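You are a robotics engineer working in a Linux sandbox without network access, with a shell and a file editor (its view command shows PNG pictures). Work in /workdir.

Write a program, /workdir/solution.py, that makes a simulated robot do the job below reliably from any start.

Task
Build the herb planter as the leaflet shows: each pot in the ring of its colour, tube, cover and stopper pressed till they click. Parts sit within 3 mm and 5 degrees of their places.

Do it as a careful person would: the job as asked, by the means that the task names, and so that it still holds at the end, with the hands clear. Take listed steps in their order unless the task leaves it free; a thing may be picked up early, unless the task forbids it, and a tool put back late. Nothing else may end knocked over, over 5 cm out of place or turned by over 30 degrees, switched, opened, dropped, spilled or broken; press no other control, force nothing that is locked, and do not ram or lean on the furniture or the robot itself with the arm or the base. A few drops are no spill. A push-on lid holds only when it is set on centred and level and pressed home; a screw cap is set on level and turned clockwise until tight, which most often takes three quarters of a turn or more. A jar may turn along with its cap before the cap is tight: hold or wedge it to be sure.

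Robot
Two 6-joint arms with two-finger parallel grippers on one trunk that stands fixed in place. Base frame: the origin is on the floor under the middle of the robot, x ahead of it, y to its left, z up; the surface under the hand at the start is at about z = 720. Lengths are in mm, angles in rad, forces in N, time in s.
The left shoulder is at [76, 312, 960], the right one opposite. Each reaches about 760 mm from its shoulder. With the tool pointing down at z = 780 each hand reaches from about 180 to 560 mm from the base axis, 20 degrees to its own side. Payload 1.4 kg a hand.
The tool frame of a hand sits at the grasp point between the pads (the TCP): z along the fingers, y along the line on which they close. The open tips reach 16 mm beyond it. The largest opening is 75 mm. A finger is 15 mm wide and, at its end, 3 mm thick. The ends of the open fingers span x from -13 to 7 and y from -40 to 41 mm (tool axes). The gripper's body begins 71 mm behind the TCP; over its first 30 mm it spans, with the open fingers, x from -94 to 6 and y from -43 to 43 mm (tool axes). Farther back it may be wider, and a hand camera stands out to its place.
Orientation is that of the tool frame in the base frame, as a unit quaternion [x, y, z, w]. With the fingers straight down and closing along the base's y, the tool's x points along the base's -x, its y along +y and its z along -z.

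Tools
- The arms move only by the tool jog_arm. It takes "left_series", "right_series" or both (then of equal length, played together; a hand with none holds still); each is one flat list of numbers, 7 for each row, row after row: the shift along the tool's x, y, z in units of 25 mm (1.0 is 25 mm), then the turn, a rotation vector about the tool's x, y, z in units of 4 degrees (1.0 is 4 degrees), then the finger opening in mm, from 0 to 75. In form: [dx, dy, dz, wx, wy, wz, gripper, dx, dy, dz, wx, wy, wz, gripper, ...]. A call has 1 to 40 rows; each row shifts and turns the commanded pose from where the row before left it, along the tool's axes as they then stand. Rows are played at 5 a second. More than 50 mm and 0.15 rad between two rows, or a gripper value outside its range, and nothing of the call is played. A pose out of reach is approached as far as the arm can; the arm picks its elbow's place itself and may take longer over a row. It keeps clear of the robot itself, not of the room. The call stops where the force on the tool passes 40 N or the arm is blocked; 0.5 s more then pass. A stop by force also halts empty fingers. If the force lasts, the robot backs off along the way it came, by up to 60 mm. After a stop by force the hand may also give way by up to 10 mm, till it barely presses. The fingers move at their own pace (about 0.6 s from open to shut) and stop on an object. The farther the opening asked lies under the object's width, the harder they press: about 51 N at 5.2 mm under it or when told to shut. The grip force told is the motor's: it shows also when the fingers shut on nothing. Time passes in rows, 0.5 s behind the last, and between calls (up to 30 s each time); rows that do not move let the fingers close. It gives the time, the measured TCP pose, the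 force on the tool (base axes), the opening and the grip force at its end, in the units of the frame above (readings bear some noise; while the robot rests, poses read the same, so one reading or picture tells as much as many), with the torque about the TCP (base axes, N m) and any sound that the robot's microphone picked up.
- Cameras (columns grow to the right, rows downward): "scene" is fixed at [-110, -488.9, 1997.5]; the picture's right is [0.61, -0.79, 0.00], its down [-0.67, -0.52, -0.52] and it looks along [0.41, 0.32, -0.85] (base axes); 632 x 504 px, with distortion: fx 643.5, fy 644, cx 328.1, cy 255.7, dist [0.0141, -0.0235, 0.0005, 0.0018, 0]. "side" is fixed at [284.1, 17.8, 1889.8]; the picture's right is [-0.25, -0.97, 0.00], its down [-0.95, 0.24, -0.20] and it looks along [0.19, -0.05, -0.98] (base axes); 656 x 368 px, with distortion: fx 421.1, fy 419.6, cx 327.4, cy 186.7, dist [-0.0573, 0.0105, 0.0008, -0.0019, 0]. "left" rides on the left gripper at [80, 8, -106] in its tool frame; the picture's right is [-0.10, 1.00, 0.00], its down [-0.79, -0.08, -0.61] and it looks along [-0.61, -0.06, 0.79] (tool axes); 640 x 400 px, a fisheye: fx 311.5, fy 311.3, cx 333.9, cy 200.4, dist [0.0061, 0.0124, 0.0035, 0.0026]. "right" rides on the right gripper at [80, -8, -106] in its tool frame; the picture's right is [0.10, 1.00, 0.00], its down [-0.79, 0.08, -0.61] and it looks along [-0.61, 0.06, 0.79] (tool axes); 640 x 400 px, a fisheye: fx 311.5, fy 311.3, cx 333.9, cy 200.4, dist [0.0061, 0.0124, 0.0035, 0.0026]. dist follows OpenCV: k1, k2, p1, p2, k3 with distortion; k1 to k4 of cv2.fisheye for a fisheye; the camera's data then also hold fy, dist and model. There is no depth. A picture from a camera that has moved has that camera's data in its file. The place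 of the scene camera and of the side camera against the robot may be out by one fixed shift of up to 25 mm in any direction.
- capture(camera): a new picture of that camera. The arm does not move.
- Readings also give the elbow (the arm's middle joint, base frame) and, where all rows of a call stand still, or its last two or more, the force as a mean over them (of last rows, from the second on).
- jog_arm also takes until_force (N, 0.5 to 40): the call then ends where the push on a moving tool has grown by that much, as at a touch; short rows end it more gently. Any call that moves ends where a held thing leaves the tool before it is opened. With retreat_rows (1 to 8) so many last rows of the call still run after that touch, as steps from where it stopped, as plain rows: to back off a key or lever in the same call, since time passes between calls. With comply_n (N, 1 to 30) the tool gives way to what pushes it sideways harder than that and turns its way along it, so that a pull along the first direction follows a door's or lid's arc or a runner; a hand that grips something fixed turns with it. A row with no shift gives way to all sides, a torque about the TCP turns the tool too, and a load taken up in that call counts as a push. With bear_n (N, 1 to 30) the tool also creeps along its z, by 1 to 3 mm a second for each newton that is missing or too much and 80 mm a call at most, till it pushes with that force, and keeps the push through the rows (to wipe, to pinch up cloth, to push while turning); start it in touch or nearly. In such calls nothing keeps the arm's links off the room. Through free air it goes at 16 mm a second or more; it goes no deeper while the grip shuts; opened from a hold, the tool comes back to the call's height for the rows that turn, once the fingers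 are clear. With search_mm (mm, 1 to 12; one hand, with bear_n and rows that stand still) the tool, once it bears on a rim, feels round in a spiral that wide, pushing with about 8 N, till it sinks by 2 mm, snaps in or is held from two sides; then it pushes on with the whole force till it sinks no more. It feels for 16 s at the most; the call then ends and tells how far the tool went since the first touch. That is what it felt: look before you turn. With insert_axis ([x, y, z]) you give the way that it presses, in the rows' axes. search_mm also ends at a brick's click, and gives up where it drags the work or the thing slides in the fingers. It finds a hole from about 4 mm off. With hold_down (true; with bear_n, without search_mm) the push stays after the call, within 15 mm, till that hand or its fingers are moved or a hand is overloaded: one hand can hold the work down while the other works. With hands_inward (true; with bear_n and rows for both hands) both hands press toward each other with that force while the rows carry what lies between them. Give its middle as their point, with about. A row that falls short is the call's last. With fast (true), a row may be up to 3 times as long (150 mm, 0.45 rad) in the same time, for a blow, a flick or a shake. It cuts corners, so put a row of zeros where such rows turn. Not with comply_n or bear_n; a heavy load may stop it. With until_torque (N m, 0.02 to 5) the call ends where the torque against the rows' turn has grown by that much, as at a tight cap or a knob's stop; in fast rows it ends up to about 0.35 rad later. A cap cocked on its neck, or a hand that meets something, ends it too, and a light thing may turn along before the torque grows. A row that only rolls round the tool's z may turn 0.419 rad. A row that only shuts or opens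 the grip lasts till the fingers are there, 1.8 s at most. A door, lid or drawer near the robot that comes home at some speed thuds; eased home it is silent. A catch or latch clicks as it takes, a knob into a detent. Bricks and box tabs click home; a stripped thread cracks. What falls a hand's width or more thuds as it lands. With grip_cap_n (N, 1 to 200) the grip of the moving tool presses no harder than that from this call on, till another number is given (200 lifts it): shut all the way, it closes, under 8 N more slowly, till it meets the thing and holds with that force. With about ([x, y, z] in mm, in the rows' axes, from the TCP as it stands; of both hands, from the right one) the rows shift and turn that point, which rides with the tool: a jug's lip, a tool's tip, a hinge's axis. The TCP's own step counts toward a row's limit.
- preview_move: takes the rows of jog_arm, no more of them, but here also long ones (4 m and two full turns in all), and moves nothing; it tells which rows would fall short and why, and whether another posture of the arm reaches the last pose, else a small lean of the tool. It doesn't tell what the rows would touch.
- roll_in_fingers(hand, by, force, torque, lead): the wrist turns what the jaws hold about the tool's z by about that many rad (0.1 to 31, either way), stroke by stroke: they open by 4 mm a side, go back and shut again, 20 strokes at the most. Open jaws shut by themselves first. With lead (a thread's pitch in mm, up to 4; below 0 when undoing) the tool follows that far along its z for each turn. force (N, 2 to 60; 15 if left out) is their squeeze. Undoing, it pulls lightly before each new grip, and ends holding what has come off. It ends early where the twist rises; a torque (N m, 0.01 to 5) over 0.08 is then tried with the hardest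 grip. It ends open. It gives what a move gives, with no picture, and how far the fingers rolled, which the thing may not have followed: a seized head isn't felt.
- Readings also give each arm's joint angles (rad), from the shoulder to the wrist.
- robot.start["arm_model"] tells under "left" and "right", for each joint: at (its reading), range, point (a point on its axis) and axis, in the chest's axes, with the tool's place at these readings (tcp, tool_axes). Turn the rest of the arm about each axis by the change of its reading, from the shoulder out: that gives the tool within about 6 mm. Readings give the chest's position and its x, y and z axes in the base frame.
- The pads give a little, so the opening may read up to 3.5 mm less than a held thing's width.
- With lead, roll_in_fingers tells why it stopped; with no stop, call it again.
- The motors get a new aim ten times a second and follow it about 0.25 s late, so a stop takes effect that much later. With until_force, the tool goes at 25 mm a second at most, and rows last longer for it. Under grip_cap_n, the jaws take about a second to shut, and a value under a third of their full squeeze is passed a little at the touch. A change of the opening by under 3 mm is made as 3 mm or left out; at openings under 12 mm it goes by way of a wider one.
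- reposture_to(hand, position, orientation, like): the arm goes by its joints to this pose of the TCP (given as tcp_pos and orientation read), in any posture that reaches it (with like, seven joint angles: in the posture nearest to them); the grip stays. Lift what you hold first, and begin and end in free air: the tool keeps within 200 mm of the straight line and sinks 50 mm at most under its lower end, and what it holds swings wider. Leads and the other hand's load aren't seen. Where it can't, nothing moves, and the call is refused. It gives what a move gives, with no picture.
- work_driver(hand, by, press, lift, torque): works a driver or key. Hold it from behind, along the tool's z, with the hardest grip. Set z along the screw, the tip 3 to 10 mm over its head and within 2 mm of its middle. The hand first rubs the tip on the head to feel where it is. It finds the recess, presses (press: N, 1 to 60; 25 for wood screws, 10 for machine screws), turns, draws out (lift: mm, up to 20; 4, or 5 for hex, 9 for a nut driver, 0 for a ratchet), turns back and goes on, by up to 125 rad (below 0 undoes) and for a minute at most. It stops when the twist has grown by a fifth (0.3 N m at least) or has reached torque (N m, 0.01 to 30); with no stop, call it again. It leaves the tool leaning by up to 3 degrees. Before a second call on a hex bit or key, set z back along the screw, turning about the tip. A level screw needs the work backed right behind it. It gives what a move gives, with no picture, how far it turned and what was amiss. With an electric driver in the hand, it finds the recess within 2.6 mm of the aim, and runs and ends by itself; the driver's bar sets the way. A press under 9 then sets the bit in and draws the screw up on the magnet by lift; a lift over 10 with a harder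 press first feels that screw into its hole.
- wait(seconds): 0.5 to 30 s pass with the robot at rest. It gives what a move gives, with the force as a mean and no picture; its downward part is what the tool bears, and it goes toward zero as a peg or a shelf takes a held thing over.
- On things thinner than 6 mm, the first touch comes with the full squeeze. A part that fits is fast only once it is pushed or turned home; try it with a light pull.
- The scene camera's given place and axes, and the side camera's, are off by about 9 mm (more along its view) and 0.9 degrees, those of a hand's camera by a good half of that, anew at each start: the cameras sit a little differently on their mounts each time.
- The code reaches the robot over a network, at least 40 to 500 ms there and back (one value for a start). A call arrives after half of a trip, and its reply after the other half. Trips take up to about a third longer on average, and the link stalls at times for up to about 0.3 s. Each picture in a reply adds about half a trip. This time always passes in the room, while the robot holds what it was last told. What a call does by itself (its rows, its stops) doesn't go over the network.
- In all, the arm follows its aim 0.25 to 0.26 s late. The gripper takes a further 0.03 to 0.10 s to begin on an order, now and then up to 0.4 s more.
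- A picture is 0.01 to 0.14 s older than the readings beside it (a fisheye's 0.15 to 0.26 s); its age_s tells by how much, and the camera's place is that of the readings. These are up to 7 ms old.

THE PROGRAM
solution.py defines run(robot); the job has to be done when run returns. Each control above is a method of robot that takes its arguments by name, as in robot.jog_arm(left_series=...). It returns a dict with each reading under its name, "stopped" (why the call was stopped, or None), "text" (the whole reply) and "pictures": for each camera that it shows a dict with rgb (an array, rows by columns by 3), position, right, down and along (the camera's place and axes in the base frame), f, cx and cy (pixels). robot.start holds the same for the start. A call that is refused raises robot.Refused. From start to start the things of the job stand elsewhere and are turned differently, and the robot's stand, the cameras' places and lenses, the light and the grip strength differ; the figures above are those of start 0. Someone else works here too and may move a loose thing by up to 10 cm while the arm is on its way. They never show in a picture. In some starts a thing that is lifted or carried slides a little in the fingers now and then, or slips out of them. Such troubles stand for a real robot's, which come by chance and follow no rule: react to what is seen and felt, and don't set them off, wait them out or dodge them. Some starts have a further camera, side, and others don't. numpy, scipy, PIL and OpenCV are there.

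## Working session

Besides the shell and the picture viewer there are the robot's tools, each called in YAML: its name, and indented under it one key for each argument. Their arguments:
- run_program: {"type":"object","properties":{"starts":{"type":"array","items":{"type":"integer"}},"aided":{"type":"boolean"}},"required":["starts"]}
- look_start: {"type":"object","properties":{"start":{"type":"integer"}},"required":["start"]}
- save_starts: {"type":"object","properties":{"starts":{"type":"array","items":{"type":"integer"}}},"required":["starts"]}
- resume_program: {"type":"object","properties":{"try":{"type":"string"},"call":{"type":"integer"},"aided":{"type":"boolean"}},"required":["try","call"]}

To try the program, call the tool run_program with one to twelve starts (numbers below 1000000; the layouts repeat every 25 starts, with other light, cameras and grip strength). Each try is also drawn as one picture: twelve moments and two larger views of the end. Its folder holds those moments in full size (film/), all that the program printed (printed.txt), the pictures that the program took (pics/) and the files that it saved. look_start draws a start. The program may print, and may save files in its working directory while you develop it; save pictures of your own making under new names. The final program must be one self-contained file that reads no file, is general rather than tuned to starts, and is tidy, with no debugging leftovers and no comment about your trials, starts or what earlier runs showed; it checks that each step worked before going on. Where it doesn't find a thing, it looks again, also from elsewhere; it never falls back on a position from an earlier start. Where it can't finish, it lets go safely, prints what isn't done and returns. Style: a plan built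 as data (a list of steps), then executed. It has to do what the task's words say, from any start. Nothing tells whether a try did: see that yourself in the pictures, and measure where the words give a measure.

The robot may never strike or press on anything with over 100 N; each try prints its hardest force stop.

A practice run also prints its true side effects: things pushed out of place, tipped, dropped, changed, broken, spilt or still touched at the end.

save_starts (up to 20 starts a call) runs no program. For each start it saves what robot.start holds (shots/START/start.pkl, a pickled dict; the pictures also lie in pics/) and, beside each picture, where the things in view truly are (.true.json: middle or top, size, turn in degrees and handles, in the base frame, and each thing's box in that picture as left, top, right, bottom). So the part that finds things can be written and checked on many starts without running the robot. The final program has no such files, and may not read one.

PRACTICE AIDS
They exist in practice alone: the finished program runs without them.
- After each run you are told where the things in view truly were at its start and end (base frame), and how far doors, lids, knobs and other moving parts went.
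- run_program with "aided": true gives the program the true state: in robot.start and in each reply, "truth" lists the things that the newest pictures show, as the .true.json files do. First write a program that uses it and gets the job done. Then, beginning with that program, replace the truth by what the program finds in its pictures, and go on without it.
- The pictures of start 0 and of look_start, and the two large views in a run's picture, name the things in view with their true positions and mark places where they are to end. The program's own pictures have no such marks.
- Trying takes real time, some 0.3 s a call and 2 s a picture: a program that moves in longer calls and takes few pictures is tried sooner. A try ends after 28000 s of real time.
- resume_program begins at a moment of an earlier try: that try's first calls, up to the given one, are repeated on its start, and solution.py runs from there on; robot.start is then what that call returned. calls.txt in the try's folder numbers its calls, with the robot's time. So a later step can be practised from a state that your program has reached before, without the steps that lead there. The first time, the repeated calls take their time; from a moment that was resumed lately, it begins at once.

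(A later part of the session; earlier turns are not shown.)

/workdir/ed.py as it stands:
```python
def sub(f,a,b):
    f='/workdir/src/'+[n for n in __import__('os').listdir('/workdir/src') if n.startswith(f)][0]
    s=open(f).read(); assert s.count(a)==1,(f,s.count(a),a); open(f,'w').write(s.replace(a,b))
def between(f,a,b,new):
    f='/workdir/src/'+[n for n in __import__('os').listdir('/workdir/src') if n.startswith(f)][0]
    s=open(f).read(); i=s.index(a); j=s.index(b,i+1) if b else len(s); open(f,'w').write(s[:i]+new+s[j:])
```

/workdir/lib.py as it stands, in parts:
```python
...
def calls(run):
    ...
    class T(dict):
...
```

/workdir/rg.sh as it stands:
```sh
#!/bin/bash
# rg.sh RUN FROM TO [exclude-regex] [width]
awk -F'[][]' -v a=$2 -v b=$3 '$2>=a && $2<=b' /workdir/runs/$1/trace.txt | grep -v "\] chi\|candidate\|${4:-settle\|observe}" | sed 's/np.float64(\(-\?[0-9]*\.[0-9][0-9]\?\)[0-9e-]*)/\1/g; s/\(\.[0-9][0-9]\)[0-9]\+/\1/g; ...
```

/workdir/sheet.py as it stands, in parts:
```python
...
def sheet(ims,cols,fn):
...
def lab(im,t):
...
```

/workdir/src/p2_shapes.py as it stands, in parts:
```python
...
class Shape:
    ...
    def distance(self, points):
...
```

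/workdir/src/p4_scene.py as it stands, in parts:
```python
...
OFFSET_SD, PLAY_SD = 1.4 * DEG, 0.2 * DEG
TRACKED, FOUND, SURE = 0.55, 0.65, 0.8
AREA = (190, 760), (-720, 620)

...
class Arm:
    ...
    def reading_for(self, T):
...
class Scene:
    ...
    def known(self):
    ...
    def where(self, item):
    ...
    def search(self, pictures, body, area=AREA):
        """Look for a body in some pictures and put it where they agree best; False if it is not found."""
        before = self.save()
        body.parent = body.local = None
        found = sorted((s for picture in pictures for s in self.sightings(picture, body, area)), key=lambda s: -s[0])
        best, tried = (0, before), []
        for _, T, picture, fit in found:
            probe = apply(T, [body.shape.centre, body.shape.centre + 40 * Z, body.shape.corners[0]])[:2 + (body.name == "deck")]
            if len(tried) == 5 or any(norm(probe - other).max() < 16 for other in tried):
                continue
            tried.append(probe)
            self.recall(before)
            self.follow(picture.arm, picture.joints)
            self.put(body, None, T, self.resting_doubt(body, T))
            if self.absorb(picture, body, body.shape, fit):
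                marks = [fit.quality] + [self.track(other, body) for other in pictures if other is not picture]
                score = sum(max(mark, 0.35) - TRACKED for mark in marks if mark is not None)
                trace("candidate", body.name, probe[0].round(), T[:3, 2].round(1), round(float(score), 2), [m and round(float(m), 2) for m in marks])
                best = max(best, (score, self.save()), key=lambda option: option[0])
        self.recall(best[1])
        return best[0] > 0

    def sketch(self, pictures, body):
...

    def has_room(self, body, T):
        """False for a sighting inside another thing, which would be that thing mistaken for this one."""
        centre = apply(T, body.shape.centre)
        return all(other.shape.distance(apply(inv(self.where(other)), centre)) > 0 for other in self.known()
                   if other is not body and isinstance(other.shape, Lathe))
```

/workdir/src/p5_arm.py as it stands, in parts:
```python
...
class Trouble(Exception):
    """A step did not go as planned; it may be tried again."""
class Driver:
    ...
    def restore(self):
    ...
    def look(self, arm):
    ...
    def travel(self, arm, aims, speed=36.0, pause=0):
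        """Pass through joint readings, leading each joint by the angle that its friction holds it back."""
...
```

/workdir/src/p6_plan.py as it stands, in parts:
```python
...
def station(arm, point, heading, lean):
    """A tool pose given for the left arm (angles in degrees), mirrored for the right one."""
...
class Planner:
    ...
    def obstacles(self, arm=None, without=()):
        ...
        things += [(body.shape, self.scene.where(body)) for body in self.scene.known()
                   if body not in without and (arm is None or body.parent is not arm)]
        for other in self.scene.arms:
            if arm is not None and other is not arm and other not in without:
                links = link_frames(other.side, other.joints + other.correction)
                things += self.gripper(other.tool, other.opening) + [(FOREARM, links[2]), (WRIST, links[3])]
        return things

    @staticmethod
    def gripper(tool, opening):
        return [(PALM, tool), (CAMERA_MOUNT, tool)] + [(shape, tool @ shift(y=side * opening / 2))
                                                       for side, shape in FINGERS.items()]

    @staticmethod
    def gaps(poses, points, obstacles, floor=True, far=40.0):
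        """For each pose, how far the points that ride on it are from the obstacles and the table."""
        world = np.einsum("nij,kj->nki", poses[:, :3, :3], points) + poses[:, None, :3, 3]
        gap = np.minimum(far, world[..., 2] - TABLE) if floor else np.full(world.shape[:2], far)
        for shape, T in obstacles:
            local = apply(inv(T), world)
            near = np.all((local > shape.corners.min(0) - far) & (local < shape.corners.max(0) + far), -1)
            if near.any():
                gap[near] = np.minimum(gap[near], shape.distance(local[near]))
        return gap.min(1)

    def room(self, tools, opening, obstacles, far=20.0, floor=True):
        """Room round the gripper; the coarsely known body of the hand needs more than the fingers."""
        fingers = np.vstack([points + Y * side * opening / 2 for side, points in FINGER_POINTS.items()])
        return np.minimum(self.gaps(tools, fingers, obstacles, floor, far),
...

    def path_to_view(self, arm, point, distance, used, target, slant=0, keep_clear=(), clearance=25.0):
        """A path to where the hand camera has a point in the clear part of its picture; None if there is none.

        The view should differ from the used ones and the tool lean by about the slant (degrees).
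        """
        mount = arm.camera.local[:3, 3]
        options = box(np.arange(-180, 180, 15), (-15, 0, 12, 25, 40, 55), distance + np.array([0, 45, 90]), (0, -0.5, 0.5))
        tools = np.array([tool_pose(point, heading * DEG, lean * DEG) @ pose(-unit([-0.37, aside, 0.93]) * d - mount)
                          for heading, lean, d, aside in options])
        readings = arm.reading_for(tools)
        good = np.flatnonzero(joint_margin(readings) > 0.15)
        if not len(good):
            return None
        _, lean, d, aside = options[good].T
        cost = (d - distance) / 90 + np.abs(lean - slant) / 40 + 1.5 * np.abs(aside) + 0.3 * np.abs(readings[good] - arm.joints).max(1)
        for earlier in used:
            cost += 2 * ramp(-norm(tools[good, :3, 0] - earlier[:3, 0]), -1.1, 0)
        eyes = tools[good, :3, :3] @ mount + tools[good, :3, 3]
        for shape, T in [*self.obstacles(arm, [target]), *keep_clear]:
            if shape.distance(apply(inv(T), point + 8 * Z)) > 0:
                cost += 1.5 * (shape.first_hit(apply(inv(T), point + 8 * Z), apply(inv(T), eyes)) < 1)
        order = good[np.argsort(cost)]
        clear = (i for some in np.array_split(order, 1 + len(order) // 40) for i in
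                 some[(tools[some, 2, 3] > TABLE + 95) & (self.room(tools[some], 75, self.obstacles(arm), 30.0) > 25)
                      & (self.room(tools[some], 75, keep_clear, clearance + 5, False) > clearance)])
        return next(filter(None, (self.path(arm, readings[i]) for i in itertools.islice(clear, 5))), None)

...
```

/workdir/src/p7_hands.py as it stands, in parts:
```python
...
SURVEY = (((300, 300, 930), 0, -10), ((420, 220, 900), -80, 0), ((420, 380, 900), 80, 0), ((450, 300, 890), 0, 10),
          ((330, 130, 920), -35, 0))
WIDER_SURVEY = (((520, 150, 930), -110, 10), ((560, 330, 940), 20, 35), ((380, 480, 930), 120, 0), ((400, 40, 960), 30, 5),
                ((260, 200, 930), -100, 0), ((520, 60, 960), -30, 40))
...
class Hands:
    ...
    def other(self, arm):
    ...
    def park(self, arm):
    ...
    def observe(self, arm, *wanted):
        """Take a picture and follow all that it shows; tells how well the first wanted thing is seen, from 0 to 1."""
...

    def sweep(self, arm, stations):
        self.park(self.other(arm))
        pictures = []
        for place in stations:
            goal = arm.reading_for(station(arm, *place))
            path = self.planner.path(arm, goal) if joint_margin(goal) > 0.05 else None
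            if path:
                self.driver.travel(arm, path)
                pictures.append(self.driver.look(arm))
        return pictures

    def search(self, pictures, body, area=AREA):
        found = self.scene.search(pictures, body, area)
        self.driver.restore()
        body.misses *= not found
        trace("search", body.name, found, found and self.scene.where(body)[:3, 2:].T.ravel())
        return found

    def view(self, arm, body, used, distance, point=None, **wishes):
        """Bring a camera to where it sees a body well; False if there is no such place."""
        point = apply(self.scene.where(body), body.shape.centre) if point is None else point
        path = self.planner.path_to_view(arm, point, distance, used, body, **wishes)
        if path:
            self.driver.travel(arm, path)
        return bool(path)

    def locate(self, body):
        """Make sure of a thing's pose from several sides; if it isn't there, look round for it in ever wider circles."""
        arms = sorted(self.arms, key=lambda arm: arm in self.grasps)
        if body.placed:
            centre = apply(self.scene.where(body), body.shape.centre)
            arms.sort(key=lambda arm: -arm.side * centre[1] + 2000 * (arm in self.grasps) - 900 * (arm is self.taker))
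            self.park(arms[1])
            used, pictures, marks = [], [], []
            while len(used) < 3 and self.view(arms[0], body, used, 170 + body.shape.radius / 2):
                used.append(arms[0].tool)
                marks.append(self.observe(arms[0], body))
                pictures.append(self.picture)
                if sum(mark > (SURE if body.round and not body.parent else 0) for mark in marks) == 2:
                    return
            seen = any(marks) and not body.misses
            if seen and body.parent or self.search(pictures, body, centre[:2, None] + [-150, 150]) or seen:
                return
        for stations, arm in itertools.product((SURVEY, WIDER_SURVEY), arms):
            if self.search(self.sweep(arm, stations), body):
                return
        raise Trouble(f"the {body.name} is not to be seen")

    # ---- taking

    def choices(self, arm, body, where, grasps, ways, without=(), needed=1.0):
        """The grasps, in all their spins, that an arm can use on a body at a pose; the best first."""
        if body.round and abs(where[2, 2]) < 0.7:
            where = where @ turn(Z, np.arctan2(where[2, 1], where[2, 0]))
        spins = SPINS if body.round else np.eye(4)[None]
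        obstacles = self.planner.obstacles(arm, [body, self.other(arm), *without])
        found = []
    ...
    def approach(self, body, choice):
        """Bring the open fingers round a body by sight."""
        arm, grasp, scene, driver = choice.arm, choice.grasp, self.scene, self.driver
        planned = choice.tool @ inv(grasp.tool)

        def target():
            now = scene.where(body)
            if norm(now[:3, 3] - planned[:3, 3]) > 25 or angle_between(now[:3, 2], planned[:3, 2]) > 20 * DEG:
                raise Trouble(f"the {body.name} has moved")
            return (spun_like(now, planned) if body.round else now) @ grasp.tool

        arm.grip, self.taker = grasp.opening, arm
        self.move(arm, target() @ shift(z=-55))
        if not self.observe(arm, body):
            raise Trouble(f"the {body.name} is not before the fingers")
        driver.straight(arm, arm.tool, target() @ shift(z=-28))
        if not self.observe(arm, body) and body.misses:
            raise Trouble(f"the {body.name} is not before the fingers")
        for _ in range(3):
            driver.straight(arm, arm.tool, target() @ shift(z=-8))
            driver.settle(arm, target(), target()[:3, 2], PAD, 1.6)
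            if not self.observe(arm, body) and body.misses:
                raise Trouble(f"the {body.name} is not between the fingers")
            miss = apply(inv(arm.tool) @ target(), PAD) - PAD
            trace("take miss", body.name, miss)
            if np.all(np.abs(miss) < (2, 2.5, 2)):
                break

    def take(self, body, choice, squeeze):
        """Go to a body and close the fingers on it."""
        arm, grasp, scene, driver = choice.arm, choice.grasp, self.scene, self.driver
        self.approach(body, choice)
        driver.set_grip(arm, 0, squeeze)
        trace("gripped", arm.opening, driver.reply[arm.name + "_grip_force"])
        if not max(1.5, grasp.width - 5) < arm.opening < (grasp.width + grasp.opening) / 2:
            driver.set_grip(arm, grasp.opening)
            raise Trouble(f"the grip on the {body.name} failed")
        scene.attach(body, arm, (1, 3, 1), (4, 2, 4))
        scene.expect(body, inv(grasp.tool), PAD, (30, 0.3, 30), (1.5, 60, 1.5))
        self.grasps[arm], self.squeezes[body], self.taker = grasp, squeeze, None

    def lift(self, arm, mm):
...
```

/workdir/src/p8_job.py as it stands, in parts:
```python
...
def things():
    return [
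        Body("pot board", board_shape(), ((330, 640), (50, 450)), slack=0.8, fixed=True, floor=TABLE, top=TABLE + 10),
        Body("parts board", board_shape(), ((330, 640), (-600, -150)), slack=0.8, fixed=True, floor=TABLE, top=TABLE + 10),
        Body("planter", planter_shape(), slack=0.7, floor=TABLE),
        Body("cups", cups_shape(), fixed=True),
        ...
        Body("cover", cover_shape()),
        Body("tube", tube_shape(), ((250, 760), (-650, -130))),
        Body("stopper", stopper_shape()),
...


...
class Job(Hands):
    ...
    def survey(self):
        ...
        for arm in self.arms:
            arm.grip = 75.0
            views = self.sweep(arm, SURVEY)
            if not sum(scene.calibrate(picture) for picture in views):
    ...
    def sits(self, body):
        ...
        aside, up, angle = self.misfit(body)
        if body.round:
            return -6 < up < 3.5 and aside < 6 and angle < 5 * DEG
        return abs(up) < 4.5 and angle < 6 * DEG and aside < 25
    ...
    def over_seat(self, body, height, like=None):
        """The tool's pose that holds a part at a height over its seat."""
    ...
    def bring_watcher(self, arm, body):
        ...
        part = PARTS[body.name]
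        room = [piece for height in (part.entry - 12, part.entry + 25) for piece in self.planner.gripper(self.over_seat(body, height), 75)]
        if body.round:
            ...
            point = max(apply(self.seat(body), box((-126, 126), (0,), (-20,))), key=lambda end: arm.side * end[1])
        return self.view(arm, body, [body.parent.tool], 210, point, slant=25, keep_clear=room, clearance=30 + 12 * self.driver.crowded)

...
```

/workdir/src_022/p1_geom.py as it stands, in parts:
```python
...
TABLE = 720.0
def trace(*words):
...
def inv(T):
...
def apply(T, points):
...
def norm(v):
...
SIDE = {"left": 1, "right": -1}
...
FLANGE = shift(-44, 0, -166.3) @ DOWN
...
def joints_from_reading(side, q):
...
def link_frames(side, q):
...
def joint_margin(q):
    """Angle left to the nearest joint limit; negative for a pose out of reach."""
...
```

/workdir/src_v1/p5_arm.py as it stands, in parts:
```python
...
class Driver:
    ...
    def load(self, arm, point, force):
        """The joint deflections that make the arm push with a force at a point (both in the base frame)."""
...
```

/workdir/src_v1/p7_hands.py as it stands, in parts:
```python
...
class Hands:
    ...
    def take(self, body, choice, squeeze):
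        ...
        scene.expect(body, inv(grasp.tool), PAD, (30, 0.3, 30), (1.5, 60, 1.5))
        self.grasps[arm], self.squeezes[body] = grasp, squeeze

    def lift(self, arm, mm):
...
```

```bash
cd /workdir; python sm.py 023; grep -h "\] press\|check" runs/023*/trace.txt | sed 's/  */ /g' | cut -c1-140 | head -60
```

```text
023_start10 find@42 | draw@82 | deck@139 fr p1 | stopper@232 fl P12 p1 | end@328 !252:tube !264:tube !276:tube fr !293:fingers fr !310:fingers fr !327:fingers | time 923 cpu 245
023_start13 find@42 | draw@87 | deck@150 fr p1 | stopper@252 fl !163:fingers fl P12 p1 | tube@391 fr H P12 P20 p2 | end@409 !393:left arm was stopped on its wa !396:left arm was stopped on its wa !399:left arm was stopped on its wa !402:left arm was stopped on its wa !405:left arm was stopped on its wa !408:left arm was stopped on its wa | time 778 cpu 79
023_start15 find@42 | draw@123 | deck@159  p1 | stopper@288 fl !210:left arm was stopped on its wa P12 P20 p3 | tube@482 !308:tube fr !325:fingers fr H P12 p3 | float@585 fr p1 | cover@707 fr H P12 p2 | orange@757 fl p1 | purple@817 fl p1 | yellow@892 fr p1 | chk@912 | chk@936 | end@937 | time 1813 cpu 217
023_start2 find@41 | draw@78 | deck@152 fr p1 | stopper@412 fl fl H !279:fingers fr P12 P20 p3 | end@491 !432:tube !444:tube !456:tube !467:tube !478:tube !490:tube | time 1157 cpu 283
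023_start3 find@42 | draw@79 | deck@139 fr p1 | stopper@245 fl P12 p3 | end@345 !265:tube !277:tube !288:tube !300:tube !312:tube !344:tube | time 1050 cpu 298
023_start8 find@42 | draw@135 | deck@201 fr p1 | stopper@293 fl P12 p2 | end@376 !313:tube !325:tube !338:tube !350:tube !363:tube !375:tube | time 1031 cpu 257
[229] press stopper 12 [-1.72 -2.58 27.4 ] [0.3, -0.4, 16.2]
[249] press stopper 12 [ 2.58 -3.15 25.17] [-1.1, 1.7, 15.5]
[386] press tube 12 [ 1.27 -1.3 82.1 ] [-0.6, 1.0, 17.4]
[388] press tube 20 [ 1.66 -2.16 80.2 ] [-0.5, 0.4, 23.8]
[283] press stopper 12 [-0.99 -1.9 26.24] [0.3, 0.1, 16.1]
[285] press stopper 20 [-1.33 -0.99 25.36] [-1.0, 0.3, 23.2]
[479] press tube 12 [ 2.23 -2.99 82.86] [2.4, -0.9, 18.4]
[704] press cover 12 [ 0.81 0.36 55.83] [0.2, -0.6, 16.3]
[912] deck check [-0.26 -1.56 -0.38 0.33 -1.56 -1.42 -0.27 -2.94 -1.55 0.32 -2.95 -2.6 ] 0
[912] DONE check that the deck still lies flat
[920] pot check orange [0.47 1.43 0.35]
[928] pot check purple [0.97 1.42 0.38]
[936] pot check yellow [0.88 1.24 0.1 ]
[936] DONE check that the pots still sit
[407] press stopper 12 [-1.39 -1.85 27.09] [1.3, -0.9, 16.4]
[409] press stopper 20 [-1.59 -3.49 23.74] [1.1, -0.5, 23.4]
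[242] press stopper 12 [-0.77 -0.45 26.56] [0.5, 0.5, 16.7]
[290] press stopper 12 [-3.12 -2.68 26.85] [0.2, 0.7, 15.5]
```

```bash
cd /workdir && ./rg.sh 023_start13 384 400 "settle" 200; ./rg.sh 023_start3 245 266 "settle" 220 | head -30; grep "search tube\|search cups\|search parts" runs/023*/trace.txt | sed 's/  */ /g' | cut -c1-140; cat tv.py
```

```text
[386] press tube 12 [ 1.27 -1.3 82.1 ] [-0.6, 1.0, 17.4]
[387] heard/stopped snap None
[388] press tube 20 [ 1.66 -2.16 80.2 ] [-0.5, 0.4, 23.8]
[391] DONE press the tube in
[393] TROUBLE stand the float in the tube the left arm was stopped on its way 
[396] TROUBLE stand the float in the tube the left arm was stopped on its way 
[399] TROUBLE stand the float in the tube the left arm was stopped on its way 
[245] DONE press the stopper in
[245] search tube False False
[265] search tube True [ 0.09 0.99 -0.05 339.7 27.36 732.89]
[265] TROUBLE press the tube in there is no way to grip the tube 
runs/023_start10/trace.txt:[42] search tube True [ 0.93 -0.34 -0.14 515.49 -402.43 752.21]
runs/023_start10/trace.txt:[232] search tube False False
runs/023_start10/trace.txt:[252] search tube True [ -0.04 -0.98 0.21 336.49 -53.1 727.85]
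runs/023_start10/trace.txt:[264] search tube True [ -0.25 0.96 0.1 344.01 -1.52 732.9 ]
runs/023_start10/trace.txt:[276] search tube True [ -0. 1. 0.07 336.64 -5.46 736.76]
runs/023_start10/trace.txt:[288] search tube True [ 0.03 0.99 0.15 336.09 -156.91 727.93]
runs/023_start10/trace.txt:[306] search tube False False
runs/023_start13/trace.txt:[42] search tube True [ 0.9 -0.44 0.05 484.77 -153.74 745.58]
runs/023_start15/trace.txt:[42] search tube True [ 0.73 -0.68 0.05 549.19 -260.3 745.83]
runs/023_start15/trace.txt:[288] search tube False False
runs/023_start15/trace.txt:[308] search tube True [ 0.05 1. -0.07 347.27 -145.36 739.55]
runs/023_start15/trace.txt:[320] search tube True [ -0.3 0.95 0.02 352.05 -4.26 736.72]
runs/023_start15/trace.txt:[338] search tube False False
runs/023_start15/trace.txt:[358] search tube True [ 0.74 -0.67 0.03 549.24 -258.32 743.35]
runs/023_start2/trace.txt:[41] search tube True [ 0.86 0.5 0.03 489.45 -377.86 744.91]
runs/023_start2/trace.txt:[412] search tube False False
runs/023_start2/trace.txt:[432] search tube True [ -0.04 -0.97 0.22 333.39 -0.57 728.38]
runs/023_start2/trace.txt:[444] search tube False False
runs/023_start2/trace.txt:[456] search tube False False
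runs/023_start2/trace.txt:[467] search tube False False
runs/023_start2/trace.txt:[478] search tube True [ -0.34 0.94 0.06 338.74 48.33 735.46]
runs/023_start2/trace.txt:[490] search tube False False
runs/023_start3/trace.txt:[42] search tube True [ -0.95 0.31 0.03 566.69 -389.34 745.62]
runs/023_start3/trace.txt:[245] search tube False False
runs/023_start3/trace.txt:[265] search tube True [ 0.09 0.99 -0.05 339.7 27.36 732.89]
runs/023_start3/trace.txt:[277] search tube False False
runs/023_start3/trace.txt:[288] search tube True [ 0.09 0.99 -0.04 334.26 -108.58 737.18]
runs/023_start3/trace.txt:[300] search tube True [ 0.01 -0.99 -0.14 334.4 73.53 750.6 ]
runs/023_start3/trace.txt:[312] search tube True [ -0.34 0.93 0.14 350.13 41.16 731.57]
runs/023_start3/trace.txt:[324] search tube False False
runs/023_start3/trace.txt:[344] search tube True [ -0.06 -0.97 0.24 337.61 -18.9 726.7 ]
runs/023_start8/trace.txt:[42] search tube True [ 0.58 0.81 0.04 490.61 -416.38 745.76]
runs/023_start8/trace.txt:[293] search tube False False
runs/023_start8/trace.txt:[313] search tube True [ 0.07 1. 0.07 333.55 23.81 731.6 ]
runs/023_start8/trace.txt:[325] search tube False False
runs/023_start8/trace.txt:[338] search tube False False
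runs/023_start8/trace.txt:[350] search tube False False
runs/023_start8/trace.txt:[363] search tube False False
runs/023_start8/trace.txt:[375] search tube False False
# tv.py NAMES(,) FILTER RUN... : refit logged tracks with the present shapes and draw them
from lib import *
import sys
def refit(t,shape=None,wide=0):
    shape=shape or t['shape']; pic=t.pic; S=t['S']+spread(wide,wide,pose(shape.centre))
    return pic.fit(shape,t['ex'],S,t['scr'],t['T'] if t['q'] else pic.slide(shape,t['ex'],t['scr'],12))
def show(t,fit,size=330,shape=None):
    pic=t.pic; shape=shape or t['shape']; T=fit.pose if fit else t['ex']
    c=apply(T,shape.centre); uv=pic.project(c); r=max(20,1.15*shape.radius*311/norm(c)); k=size/2/r
    M=np.array([[k,0,size/2-k*uv[0]],[0,k,size/2-k*uv[1]]])
    im=cv2.warpAffine(np.clip(255*(pic.rgb/255)**.75,0,255).astype(np.uint8),M,(size,size),flags=cv2.INTER_CUBIC)
    e,seen=pic.visible_edges(shape,T,t['scr'])
    if len(e):
        px,n=pic.trace(T,e); gap,con,like=pic.find_edges(px,n,e[:,COLOUR],2)
        for (u,v),g,c_,l in zip(px@M[:,:2].T+M[:,2],gap,con,like):
            cv2.circle(im,(int(u*8),int(v*8)),9,(255,255,0) if l<.3 else (0,200,255) if c_<.055 else (255,0,0) if abs(g)>1 else (0,255,0),-1,cv2.LINE_AA,3)
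    return lab(im,'%s %s:%d q%s>%.2f s%.1f'%(t['name'],t['run'][2:].replace('start',''),t['n'],t['q'] and round(float(t['q']),2),fit.quality if fit else 0,seen))
if __name__=='__main__':
    ims=[]
    for run in sys.argv[3:]:
        for t in tracks(run):
            n,q,d,held=t['n'],t['q'],norm(apply(t['ex'],t['shape'].centre)),t['parent'] in SIDE
            if t['name'] in sys.argv[1].split(',') and eval(sys.argv[2]): ims.append(t)
    print(len(ims)); ims=[ims[i] for i in np.unique(np.linspace(0,len(ims)-1,min(18,len(ims))).astype(int))]
    sheet([show(t,refit(t)) for t in ims],min(6,len(ims)),'v/a.jpg')
```

```bash
cd /workdir && cat lib.py | head -70; grep "candidate tube" runs/023*/trace.txt | sed 's/  */ /g; s/runs.023_//; s/.trace.txt//' | cut -c1-150 | head -50
```

```text
import glob,pickle,json
for f in sorted(glob.glob('/workdir/src/p*.py')): exec(compile(open(f).read(),f,'exec'))
np.set_printoptions(precision=2,suppress=True,linewidth=200)
from sheet import sheet,lab,pics
def draw(pic,shape,T,screens=(),k=1,im=None,col=(0,255,0)):
    if im is None: im=cv2.resize(np.clip(255*(pic.rgb/255)**.7,0,255).astype(np.uint8),None,fx=k,fy=k,interpolation=cv2.INTER_CUBIC)
    e,_=pic.visible_edges(shape,T,screens)
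    if len(e):
        for u,v in pic.trace(T,e)[0]: cv2.circle(im,(int(round((u+.5)*k*8-4)),int(round((v+.5)*k*8-4))),6,col,-1,cv2.LINE_AA,3)
    return im
def crop(pic,shape,T,screens=(),size=300,t=''):
    c=apply(T,shape.centre); uv=pic.project(c); r=max(20,1.15*shape.radius*311/norm(c)); k=size/2/r
    M=np.array([[k,0,size/2-k*uv[0]],[0,k,size/2-k*uv[1]]])
    im=cv2.warpAffine(np.clip(255*(pic.rgb/255)**.7,0,255).astype(np.uint8),M,(size,size),flags=cv2.INTER_CUBIC)
    e,_=pic.visible_edges(shape,T,screens)
    if len(e):
        for u,v in pic.trace(T,e)[0]@M[:,:2].T+M[:,2]: cv2.circle(im,(int(u*8),int(v*8)),6,(0,255,0),-1,cv2.LINE_AA,3)
    return lab(im,t)
def mount0(h):
    s=SIDE[h]; U,_,V=np.linalg.svd(np.array([[-.098*s,-.7866,-.610],[.9951,-.0785*s,-.059*s],[0,-.613,.790]])); return pose((79.5,7.65*s,-106.3),U@V)
def calls(run):
    out=[]
    with open(f'/workdir/runs/{run}/calls.pkl','rb') as f:
        while True:
            try: out.append(pickle.load(f))
            except Exception: return out
TRUE={'planter':'teal planter','deck':'planter deck','orange pot':'basil pot','purple pot':'purple basil pot','yellow pot':'oregano pot','float':'level float','tube':'gauge tube','cover':'gauge cover','stopper':'filler stopper','pot board':'herb pot board','parts board':'planter parts board'}
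def truth0(s):
    T={}
    for f in glob.glob(f'/workdir/shots/{s%25}/pics/*.true.json'):
        for t in json.load(open(f))['things']: T[t['name']]=t
    return T
def replay(run):
    arms=[Arm('left'),Arm('right')]; sc=Scene(arms,things()); P=[]
    for k,a,r in calls(run):
        if 'time_s' in r:
            for arm in arms: sc.follow(arm,joints_from_reading(arm.side,r[arm.name+'_joint angles'])); arm.opening=r[arm.name+'_gripper_width']
        if k=='capture': P.append(Picture(r['pictures'][a['camera']],arms[a['camera']=='right']))
    return sc,P
def tracks(run):
    C=calls(run); out=[]; P={}
    SH={'PALM':PALM,'CAMERA_MOUNT':CAMERA_MOUNT,'F1':FINGERS[1],'F-1':FINGERS[-1],'FOREARM':FOREARM,'WRIST':WRIST,**{b.name:b.shape for b in things()}}
    class T(dict):
        @property
        def pic(t):
            if t['n'] not in P: P[t['n']]=Picture(C[t['n']][2]['pictures'][t['arm']],Arm(t['arm']))
            return P[t['n']]
    with open(f'/workdir/runs/{run}/tracks.pkl','rb') as f:
        while True:
            try: t=T(pickle.load(f))
            except Exception: return out
            t['scr']=[(SH[n],P_,m) for n,P_,m in t['scr'] if n in SH]; t['shape']=SH.get(t['name']); t['run']=run; out.append(t)
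start10:[42] candidate tube [ 554. -415. 745.] [ 0.9 -0.3 0.1] 0.75 [0.95, None, None, 0.89, None, None, None, None, None, None]
start10:[42] candidate tube [ 574. -424. 745.] [ 0.9 -0.3 0.1] 1.01 [0.89, None, None, 0.9, 0.86, None, None, None, None, None]
start10:[42] candidate tube [ 741. -546. 735.] [ 0.9 -0.5 0.1] 0.17 [0.72, None, None, None, None, None, None, None, None, None]
start10:[42] candidate tube [ 551. -418. 745.] [-0.9 0.3 0.1] 0.15 [0.65, None, None, 0.6, None, None, None, None, None, None]
start10:[42] candidate tube [ 738. -546. 735.] [-0.9 0.5 0.1] 0.13 [0.68, None, None, None, None, None, None, None, None, None]
start10:[252] candidate tube [324. -74. 735.] [-0. -1. 0.1] 0.54 [0.9, None, None, None, 0.74]
start10:[252] candidate tube [327. -98. 735.] [-0. -1. 0.1] 0.3 [0.85, None, None, None, None]
start10:[252] candidate tube [ 327. -107. 735.] [0. 1. 0.1] 0.28 [0.83, None, None, None, None]
start10:[252] candidate tube [321. -77. 735.] [0. 1. 0.1] 0.54 [0.81, None, None, None, 0.83]
start10:[252] candidate tube [324. -27. 735.] [-0. -1. 0.1] 0.32 [0.76, None, None, None, 0.67]
start10:[264] candidate tube [304. 38. 735.] [0. 1. 0.1] -0.04 [0.71, None, 0]
start10:[264] candidate tube [304. 2. 735.] [-0. -1. 0.1] -0.27 [0.68, 0, 0]
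start10:[264] candidate tube [327. 32. 735.] [0. 1. 0.1] 0.11 [0.66, None, None]
start10:[276] candidate tube [ 326. -107. 735.] [-0. -1. 0.1] 0.24 [0.79, None, None]
start10:[276] candidate tube [ 323. -110. 735.] [0. 1. 0.1] 0.16 [0.71, None, None]
start10:[276] candidate tube [326. 42. 735.] [0. 1. 0.1] 0.34 [0.66, 0.78, None]
start10:[288] candidate tube [ 323. -113. 735.] [0. 1. 0.1] 0.2 [0.75, None, None]
start10:[288] candidate tube [ 323. -110. 735.] [-0. -1. 0.1] 0.13 [0.68, None, None]
start13:[42] candidate tube [ 527. -171. 745.] [ 0.9 -0.5 0.1] 1.16 [0.94, None, 0.95, None, 0.92, None, None, None, None, None]
start13:[42] candidate tube [ 536. -168. 735.] [ 0.9 -0.3 0.1] 1.15 [0.94, None, 0.95, None, 0.92, None, None, None, None, None]
start13:[42] candidate tube [ 726. -263. 735.] [1. 0.2 0.1] 0.49 [0.81, None, 0.78, None, None, None, None, None, None, None]
start13:[42] candidate tube [ 524. -171. 745.] [-0.9 0.5 0.1] 0.37 [0.71, None, None, 0.67, 0.64, None, None, None, None, None]
start13:[42] candidate tube [ 699. -266. 735.] [1. 0.2 0.1] 0.38 [0.68, None, 0.81, None, None, None, None, None, None, None]
start15:[42] candidate tube [ 586. -293. 745.] [ 0.8 -0.6 0.1] 1.22 [0.95, None, 0.97, 0.95, None, None, None, None, None, None]
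start15:[42] candidate tube [ 607. -290. 735.] [ 0.5 -0.9 0.1] 1.21 [0.93, None, 0.97, 0.95, None, None, None, None, None, None]
start15:[42] candidate tube [ 756. -218. 735.] [1. 0.2 0.1] 0.23 [0.78, None, None, None, None, None, None, None, None, None]
start15:[42] candidate tube [ 589. -290. 745.] [-0.8 0.6 0.1] 0.46 [0.73, None, 0.66, 0.72, None, None, None, None, None, None]
start15:[42] candidate tube [ 726. -224. 763.] [0. 0. 1.] 0.75 [0.67, None, 0.87, 0.87, None, None, None, None, None, None]
start15:[308] candidate tube [336. -89. 735.] [0. 1. 0.1] 0.61 [0.82, None, None, None, 0.89]
start15:[308] candidate tube [330. 3. 735.] [-0.2 1. 0.1] 0.35 [0.68, None, None, None, 0.77]
start15:[320] candidate tube [336. 39. 735.] [-0.3 0.9 0.1] 0.13 [0.68, None, None]
start15:[358] candidate tube [ 583. -291. 745.] [ 0.8 -0.6 0.1] 1.25 [1.0, None, 0.95, 0.96, None]
start15:[358] candidate tube [ 753. -217. 735.] [1. 0.2 0.1] 0.22 [0.77, None, None, None, None]
start15:[358] candidate tube [ 580. -285. 745.] [-0.8 0.6 0.1] 0.36 [0.7, None, 0.64, 0.67, None]
start15:[358] candidate tube [330. 27. 735.] [-0. -1. 0.1] 0.29 [0.82, None, None, None, 0.57]
start15:[358] candidate tube [327. 27. 735.] [0. 1. 0.1] 0.19 [0.67, None, None, None, 0.62]
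start2:[41] candidate tube [ 530. -358. 745.] [0.9 0.5 0.1] 0.88 [0.99, None, None, 0.98, None, None, None, None, None, None]
start2:[41] candidate tube [ 530. -355. 745.] [-0.9 -0.5 0.1] 0.33 [0.74, None, None, 0.69, None, None, None, None, None, None]
start2:[41] candidate tube [ 690. -308. 735.] [1. 0. 0.1] 0.3 [0.73, None, 0.67, None, None, None, None, None, None, None]
start2:[432] candidate tube [321. -32. 735.] [-0. -1. 0.1] 0.24 [0.66, None, None, None, 0.68]
start2:[444] candidate tube [316. 93. 735.] [-0. -1. 0.1] -0.05 [0.7, None, 0]
start2:[478] candidate tube [318. 94. 735.] [-0.2 1. 0.1] 0.13 [0.68, None, None]
start3:[42] candidate tube [ 527. -376. 745.] [-0.9 0.3 0.1] 0.85 [0.99, None, None, 0.96, None, None, None, None, None, None]
start3:[42] candidate tube [ 747. -150. 735.] [0.9 0.3 0.1] 0.21 [0.76, None, None, None, None, None, None, None, None, None]
start3:[42] candidate tube [ 530. -376. 745.] [ 0.9 -0.3 0.1] 0.49 [0.75, None, None, 0.73, 0.67, None, None, None, None, None]
start3:[42] candidate tube [ 256. -236. 735.] [0. 1. 0.1] -0.23 [0.72, 0, 0, None, None, None, None, None, None, None]
start3:[42] candidate tube [ 708. -162. 735.] [0.9 0.3 0.1] 0.11 [0.66, None, None, None, None, None, None, None, None, None]
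start3:[265] candidate tube [630. 226. 745.] [0. 1. 0.1] -0.12 [0.68, None, 0, 0, 0.7]
start3:[265] candidate tube [327. 63. 735.] [0. 1. 0.1] 0.43 [0.73, 0.57, None, None, 0.78]
start3:[265] candidate tube [324. -56. 735.] [0. 1. 0.1] 0.41 [0.82, None, None, None, 0.69]
```

```bash
cd /workdir && python - <<'E'
import pickle
f=open('runs/023_start13/calls.pkl','rb'); i=-1
try:
  while True:
    k,a,r=pickle.load(f); i+=1
    if i in (389,390,391,392,393,394,395): t=r.get('text',''); print(i,k,repr(r.get('stopped')),len(a.get('left_series',[]))//7,r.get('left_tcp_pos'),r.get('left_joint angles'),r.get('right_tcp_pos'),t[t.find('out of reach'):][:300].replace('\n',' | ') if 'out of reach' in t else '','\n')
except EOFError: pass
f=open('runs/023_start15/calls.pkl','rb'); i=-1
while i<210:
    k,a,r=pickle.load(f); i+=1
    if i in (208,209): t=r.get('text',''); print(i,k,repr(r.get('stopped')),len(a.get('left_series',[]))//7,r.get('left_tcp_pos'),r.get('left_joint angles'),r.get('right_tcp_pos'),t[t.find('out of reach'):][:300].replace('\n',' | ') if 'out of reach' in t else '','\n')
E
```

```text
389 jog_arm None 6 [402.0, 88.9, 832.5] [0.552, 0.602, 0.0, 1.62, 0.742, 1.639, 0.276] [256.2, -337.9, 968.8]  

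390 jog_arm None 4 [401.7, 88.5, 832.5] [0.552, 0.602, 0.0, 1.62, 0.742, 1.639, 0.276] [256.2, -337.9, 968.8]  

391 jog_arm None 6 [395.9, 91.6, 881.0] [0.555, 0.524, 0.0, 1.541, 0.908, 1.642, 0.279] [256.3, -338.0, 968.9]  

392 jog_arm None 16 [376.6, -268.7, 852.0] [1.161, 1.086, 0.0, 0.93, 0.26, 2.051, 0.356] [256.3, -338.0, 969.0] out of reach, approached as far as the arm can: row 16 (row 16: the arm would meet the other arm; short by 11.0 mm and 0.017 rad) | right_tcp_pos: [256.3, -338.0, 969.0] | right_orientation: [-0.007, 1.0, 0.002, -0.02] | right_force: [0.9, 0.5, -0.2] | right_torque: [0.0, -0.04, 0.02] | right_gripper_width: 3 

393 reposture_to None 0 [377.9, -271.9, 856.7] [1.162, 1.086, 0.0, 0.925, 0.246, 2.058, 0.356] [256.3, -338.0, 969.0]  

394 wait None 0 [377.3, -271.3, 855.2] [1.162, 1.086, 0.0, 0.93, 0.246, 2.058, 0.356] [256.4, -338.1, 969.1]  

395 jog_arm None 1 [376.4, -271.7, 855.1] [1.164, 1.086, 0.0, 0.929, 0.246, 2.058, 0.356] [256.4, -338.1, 969.1] out of reach, approached as far as the arm can: row 1 (row 1: the arm would meet the other arm; short by 10.0 mm and 0.052 rad) | right_tcp_pos: [256.4, -338.1, 969.1] | right_orientation: [-0.007, 1.0, 0.002, -0.02] | right_force: [1.0, 0.1, 0.3] | right_torque: [0.02, -0.06, 0.02] | right_gripper_width: 38. 

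208 wait None 0 [364.4, 12.0, 822.9] [0.892, 0.773, 0.0, 1.407, 0.995, 1.665, -1.189] [345.8, -144.5, 867.5]  

209 jog_arm None 2 [364.4, 12.0, 822.9] [0.892, 0.773, 0.0, 1.407, 0.995, 1.665, -1.189] [345.8, -144.5, 867.4] out of reach, approached as far as the arm can: row 1 (row 1: the arm would meet the other arm; short by 3.0 mm and 0.0 rad) | right_tcp_pos: [345.8, -144.5, 867.4] | right_orientation: [-0.606, 0.641, 0.351, 0.315] | right_force: [-1.1, -0.6, 0.7] | right_torque: [-0.04, 0.01, -0.03] | right_gripper_width: 3 
```

```bash
cd /workdir && cat > t1.py <<'E'
from lib import *
C=calls('023_start10'); ims=[]
for i in range(232,253):
    k,a,r=C[i]
    if k=='capture': ims.append(lab(r['pictures'][a['camera']]['rgb'].copy(),'%d %s'%(i,a['camera'])))
C=calls('023_start15')
for i in range(0,42):
    k,a,r=C[i]
    if k=='capture' and a['camera']=='right' and len(ims)<9: ims.append(lab(r['pictures'][a['camera']]['rgb'].copy(),'%d %s'%(i,a['camera'])))
sheet(ims,3,'v/a.jpg')
def segs(side,q):
    F=link_frames(side,q); T=F[-1]@FLANGE
    return {'up':(F[1][:3,3],F[2][:3,3]),'fore':(F[2][:3,3],F[3][:3,3]),'wr':(F[3][:3,3],F[4][:3,3]),'hand':(F[4][:3,3],apply(T,[-44,0,-71])),'fing':(apply(T,[0,0,-71]),T[:3,3]),'cam':(apply(T,[80,0,-106]),)*2}
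for run,i in (('022_start0',316),('022_start0',354),('023_start13',392),('023_start13',395),('023_start15',209)):
    r=calls(run)[i][2]; A,B=[segs(s,joints_from_reading(s,r[h+'_joint angles'])) for h,s in SIDE.items()]
    d=sorted((norm(np.linspace(*a,20)[:,None]-np.linspace(*b,20)).min().round(),m,n) for m,a in A.items() for n,b in B.items())
    print(run,i,[(int(x),m,n) for x,m,n in d[:6]])
E
python t1.py
```

```text
022_start0 316 [(126, 'fing', 'fing'), (133, 'hand', 'fing'), (134, 'hand', 'hand'), (139, 'wr', 'hand'), (147, 'fing', 'hand'), (165, 'cam', 'fing')]
022_start0 354 [(124, 'fing', 'fing'), (132, 'hand', 'fing'), (133, 'hand', 'hand'), (139, 'wr', 'hand'), (145, 'fing', 'hand'), (163, 'cam', 'fing')]
023_start13 392 [(122, 'hand', 'fing'), (130, 'wr', 'fing'), (135, 'hand', 'hand'), (140, 'wr', 'hand'), (144, 'fing', 'fing'), (178, 'fing', 'hand')]
023_start13 395 [(120, 'hand', 'fing'), (128, 'wr', 'fing'), (132, 'hand', 'hand'), (139, 'wr', 'hand'), (142, 'fing', 'fing'), (175, 'fing', 'hand')]
023_start15 209 [(115, 'hand', 'fing'), (143, 'hand', 'hand'), (146, 'wr', 'hand'), (153, 'fing', 'fing'), (157, 'wr', 'fing'), (180, 'fore', 'hand')]
```

View /workdir/v/a.jpg

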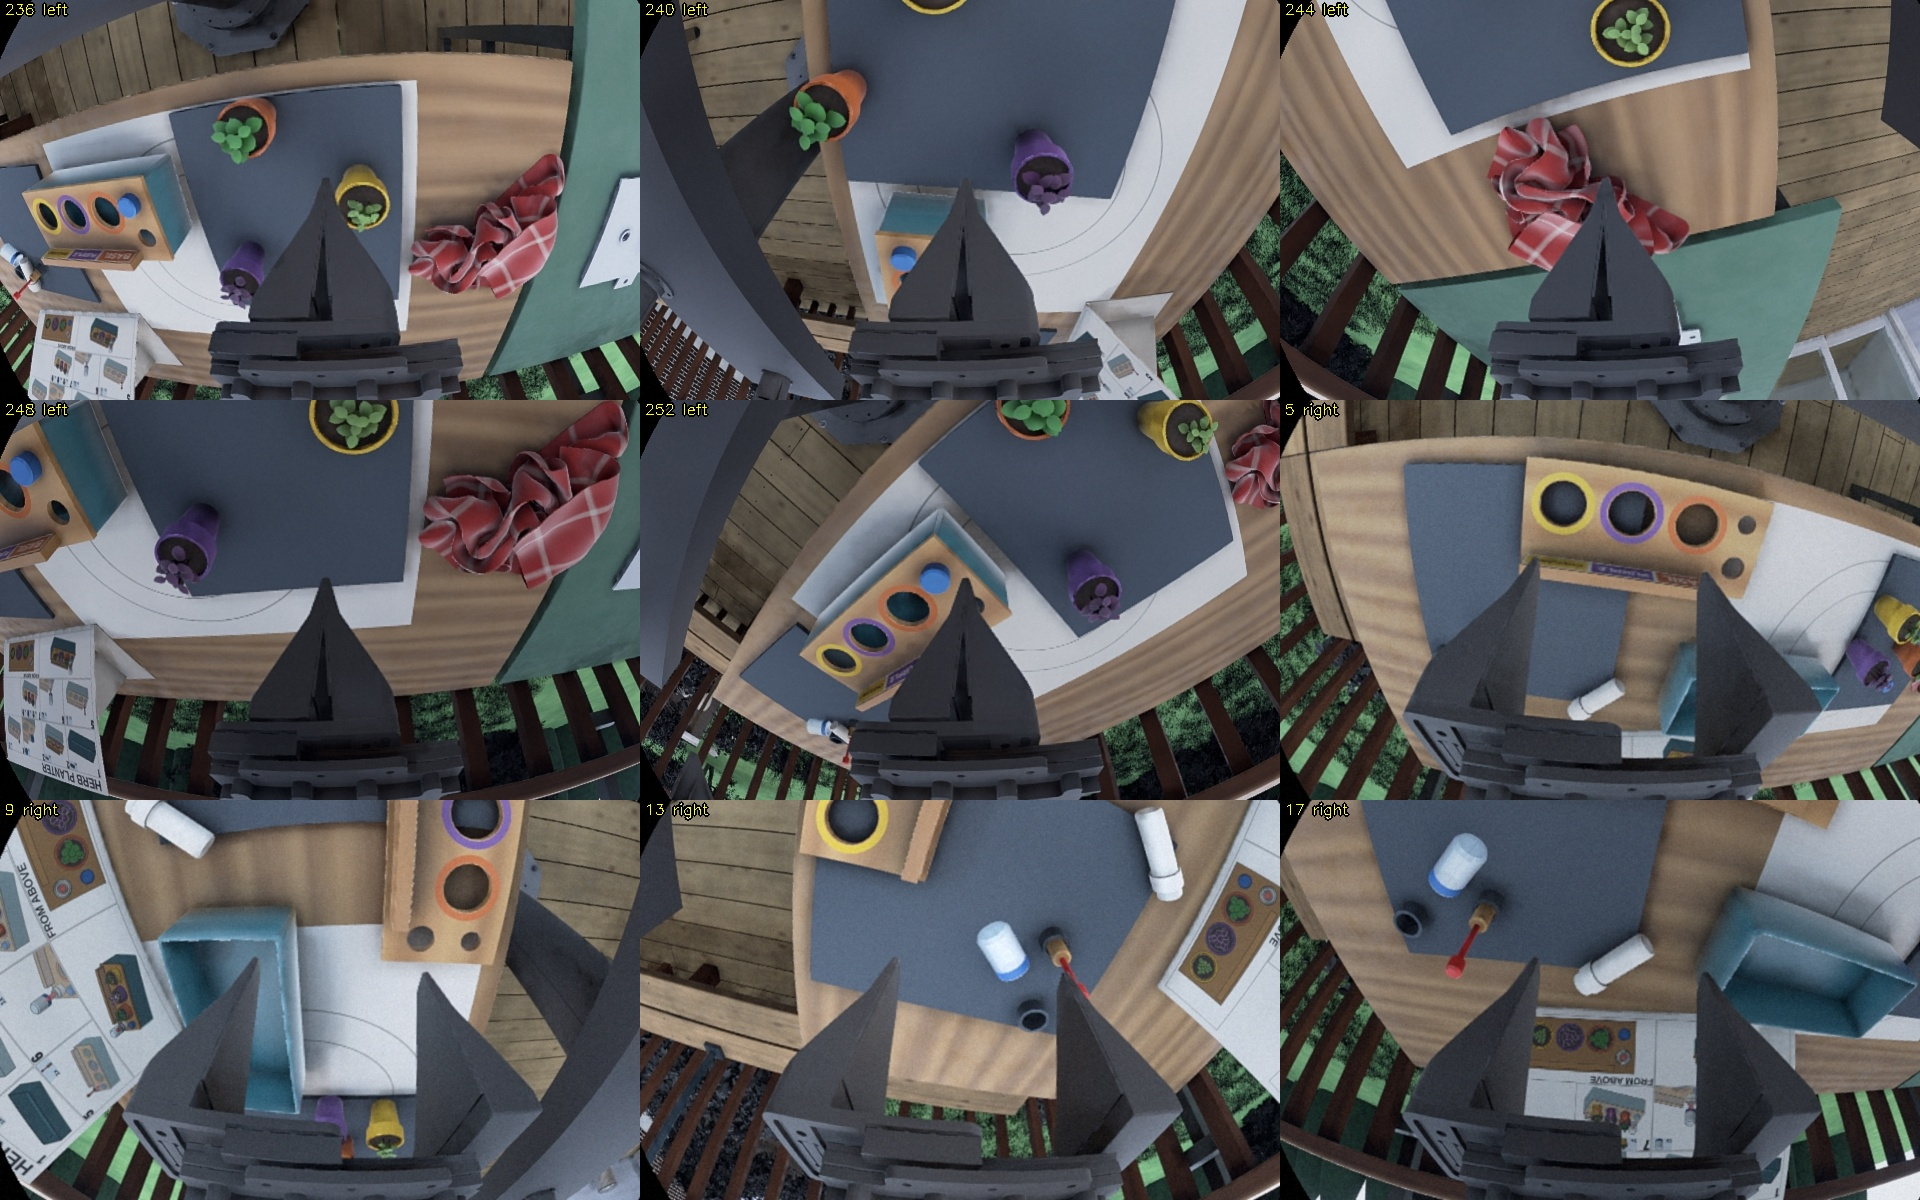

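```bash
cd /workdir && python - <<'E'
from ed import *
sub('p6','''    def path_to_view(self, arm, point, distance, used, target, slant=0, keep_clear=(), clearance=25.0):
        """A path to where the hand camera has a point in the clear part of its picture; None if there is none.

        The view should differ from the used ones and the tool lean by about the slant (degrees).
        """
''','''    @staticmethod
    def leeway(tools, other):
        """How much nearer the robot would let each of some tool poses come to that of the other hand."""
        points = np.einsum("nij,kj->nki", tools[:, :3, :3], SPINE) + tools[:, None, :3, 3]
        return (norm(points[:, :, None] - apply(other, SPINE)) - SPINE_RADII - SPINE_RADII[:, None]).min((1, 2))

    def path_to_view(self, arm, point, distance, used, target, others, leeway, slant):
        """A path to where the hand camera has a point in the clear part of its picture; None if there is none.

        The view should differ from the used ones and the tool lean by about the slant (degrees).  It keeps the leeway
        from the other hand at each of its poses, others.
        """
''')
sub('p6','''        good = np.flatnonzero(joint_margin(readings) > 0.15)
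        if not len(good):
            return None
        _, lean''','''        good = np.flatnonzero((joint_margin(readings) > 0.15) & (tools[:, 2, 3] > TABLE + 95)
                              & np.all([self.leeway(tools, other) > leeway for other in others], 0))
        if not len(good):
            return None
        hands = [piece for other in others for piece in self.gripper(other, 75)]
        _, lean''')
sub('p6','''[*self.obstacles(arm, [target]), *keep_clear]:''','''self.obstacles(arm, [target]) + hands:''')
between('p6','''        clear = (i for some''','''        return next(filter''','''        clear = (i for some in np.array_split(order, 1 + len(order) // 40)
                 for i in some[self.room(tools[some], 75, self.obstacles(arm) + hands, 30.0) > 25])
''')
sub('p6','''RAISE = ''','''# Balls along a hand, which the robot keeps apart from those of the other hand.
SPINE = np.array([(-44, 0, z) for z in range(-231, -70, 40)] + [(0, 0, -70), (0, 0, -35), (0, 0, 0)])
SPINE_RADII = np.array([70] * 5 + [46] * 3)
RAISE = ''')
between('p7','''    def sweep(''','''    # ---- taking''','''    def sweep(self, arm, stations):
        self.park(self.other(arm))
        arm.grip = arm.grip if arm in self.grasps else 75.0
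        pictures = []
        for place in stations:
            goal = arm.reading_for(station(arm, *place))
            path = self.planner.path(arm, goal) if joint_margin(goal) > 0.05 else None
            if path:
                self.driver.travel(arm, path)
                pictures.append(self.driver.look(arm))
        return pictures

    def search(self, pictures, body, area=AREA):
        score = self.scene.search(pictures, body, area)
        self.driver.restore()
        body.misses *= not score
        trace("search", body.name, score, score and self.scene.where(body)[:3, 2:].T.ravel())
        return score

    def view(self, arm, body, point, distance, used, others=None, slant=0):
        """Bring a camera to where it sees a point of a body well; False if there is no such place."""
        others = [self.other(arm).tool] if others is None else others
        path = self.planner.path_to_view(arm, point, distance, used, body, others, 8 + 12 * self.driver.crowded, slant)
        if path:
            self.driver.travel(arm, path)
        return bool(path)

    def locate(self, body):
        """Make sure of a thing's pose from several sides; if it isn't there, look round for it in ever wider circles."""
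        arms, pictures, marks, score = sorted(self.arms, key=lambda arm: arm in self.grasps), [], [], 0
        if body.placed:
            centre = apply(self.scene.where(body), body.shape.centre)
            arms.sort(key=lambda arm: -arm.side * centre[1] + 2000 * (arm in self.grasps) - 200 * (arm is self.taker))
            for arm in arms:
                used = []
                if len(marks) < 3:
                    self.park(self.other(arm))
                while len(marks) < 3 and self.view(arm, body, centre, 170 + body.shape.radius / 2, used):
                    used.append(arm.tool)
                    marks.append(self.observe(arm, body))
                    pictures.append(self.picture)
                    if sum(mark > (SURE if body.round and not body.parent else 0) for mark in marks) == 2:
                        return
            if body.parent and any(marks):
                body.misses = 0
                return
            score = self.search(pictures, body, centre[:2, None] + [-150, 150])
        for stations, arm in itertools.product((SURVEY, WIDER_SURVEY), arms):
            if score < (CONVINCING if body.round else 0.2):
                pictures += self.sweep(arm, stations)
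                score = self.search(pictures, body)
        if not score and not (any(marks) and not body.misses):
            raise Trouble(f"the {body.name} is not to be seen")

''')
sub('p7','''        self.grasps[arm], self.squeezes[body], self.taker = grasp, squeeze, None
''','''        self.grasps[arm], self.squeezes[body] = grasp, squeeze
''')
sub('p7','''            if np.all(np.abs(miss) < (2, 2.5, 2)):
                break
''','''            if np.all(np.abs(miss) < (2, 2.5, 2)):
                break
        self.taker = None
''')
sub('p4','''TRACKED, FOUND, SURE = 0.55, 0.65, 0.8
AREA = (190, 760), (-720, 620)''','''TRACKED, FOUND, SURE = 0.55, 0.65, 0.8  # qualities of a fit
CONVINCING = 0.62  # score of a search
AREA = (190, 705), (-720, 620)''')
sub('p4','''and put it where they agree best; False if it is not found."""''','''and put it where they agree best; tells how well they do, 0 if it is not found."""''')
sub('p4','''        return best[0] > 0
''','''        return best[0]
''')
between('p4','''    def has_room(''','','''    def has_room(self, body, T):
        """False for a sighting that runs into another thing, which would be that thing or its rim mistaken for this one."""
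        centre = apply(T, body.shape.centre)
        return all(other.shape.distance(apply(inv(self.where(other)), centre)) > (0 if other.round else 6) for other in self.known()
                   if other is not body and (other.round or other.name == "planter" and body.round))

''')
sub('p8','''((250, 760), (-650, -130))''','''((250, 705), (-650, -130))''')
between('p8','''        room = [piece for height in''','''        if body.round:
            point''','''        holder = [self.over_seat(body, part.entry + height) for height in (-12, 25)]
''')
sub('p8','''        return self.view(arm, body, [body.parent.tool], 210, point, slant=25, keep_clear=room, clearance=30 + 12 * self.driver.crowded)''',
'''        return self.view(arm, body, point, 210, [body.parent.tool], holder, slant=25)''')
sub('p8','''            arm.grip = 75.0
            views''','''            views''')
E
grep -n "self.view(\|\.search(" src/*.py
```

```text
src/p4_scene.py:341:        if self.search(pictures, body, body.area):
src/p7_hands.py:70:        score = self.scene.search(pictures, body, area)
src/p7_hands.py:94:                while len(marks) < 3 and self.view(arm, body, centre, 170 + body.shape.radius / 2, used):
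src/p7_hands.py:103:            score = self.search(pictures, body, centre[:2, None] + [-150, 150])
src/p7_hands.py:107:                score = self.search(pictures, body)
src/p8_job.py:66:            self.search(pictures, body, body.area)
src/p8_job.py:398:        return self.view(arm, body, point, 210, [body.parent.tool], holder, slant=25)
```

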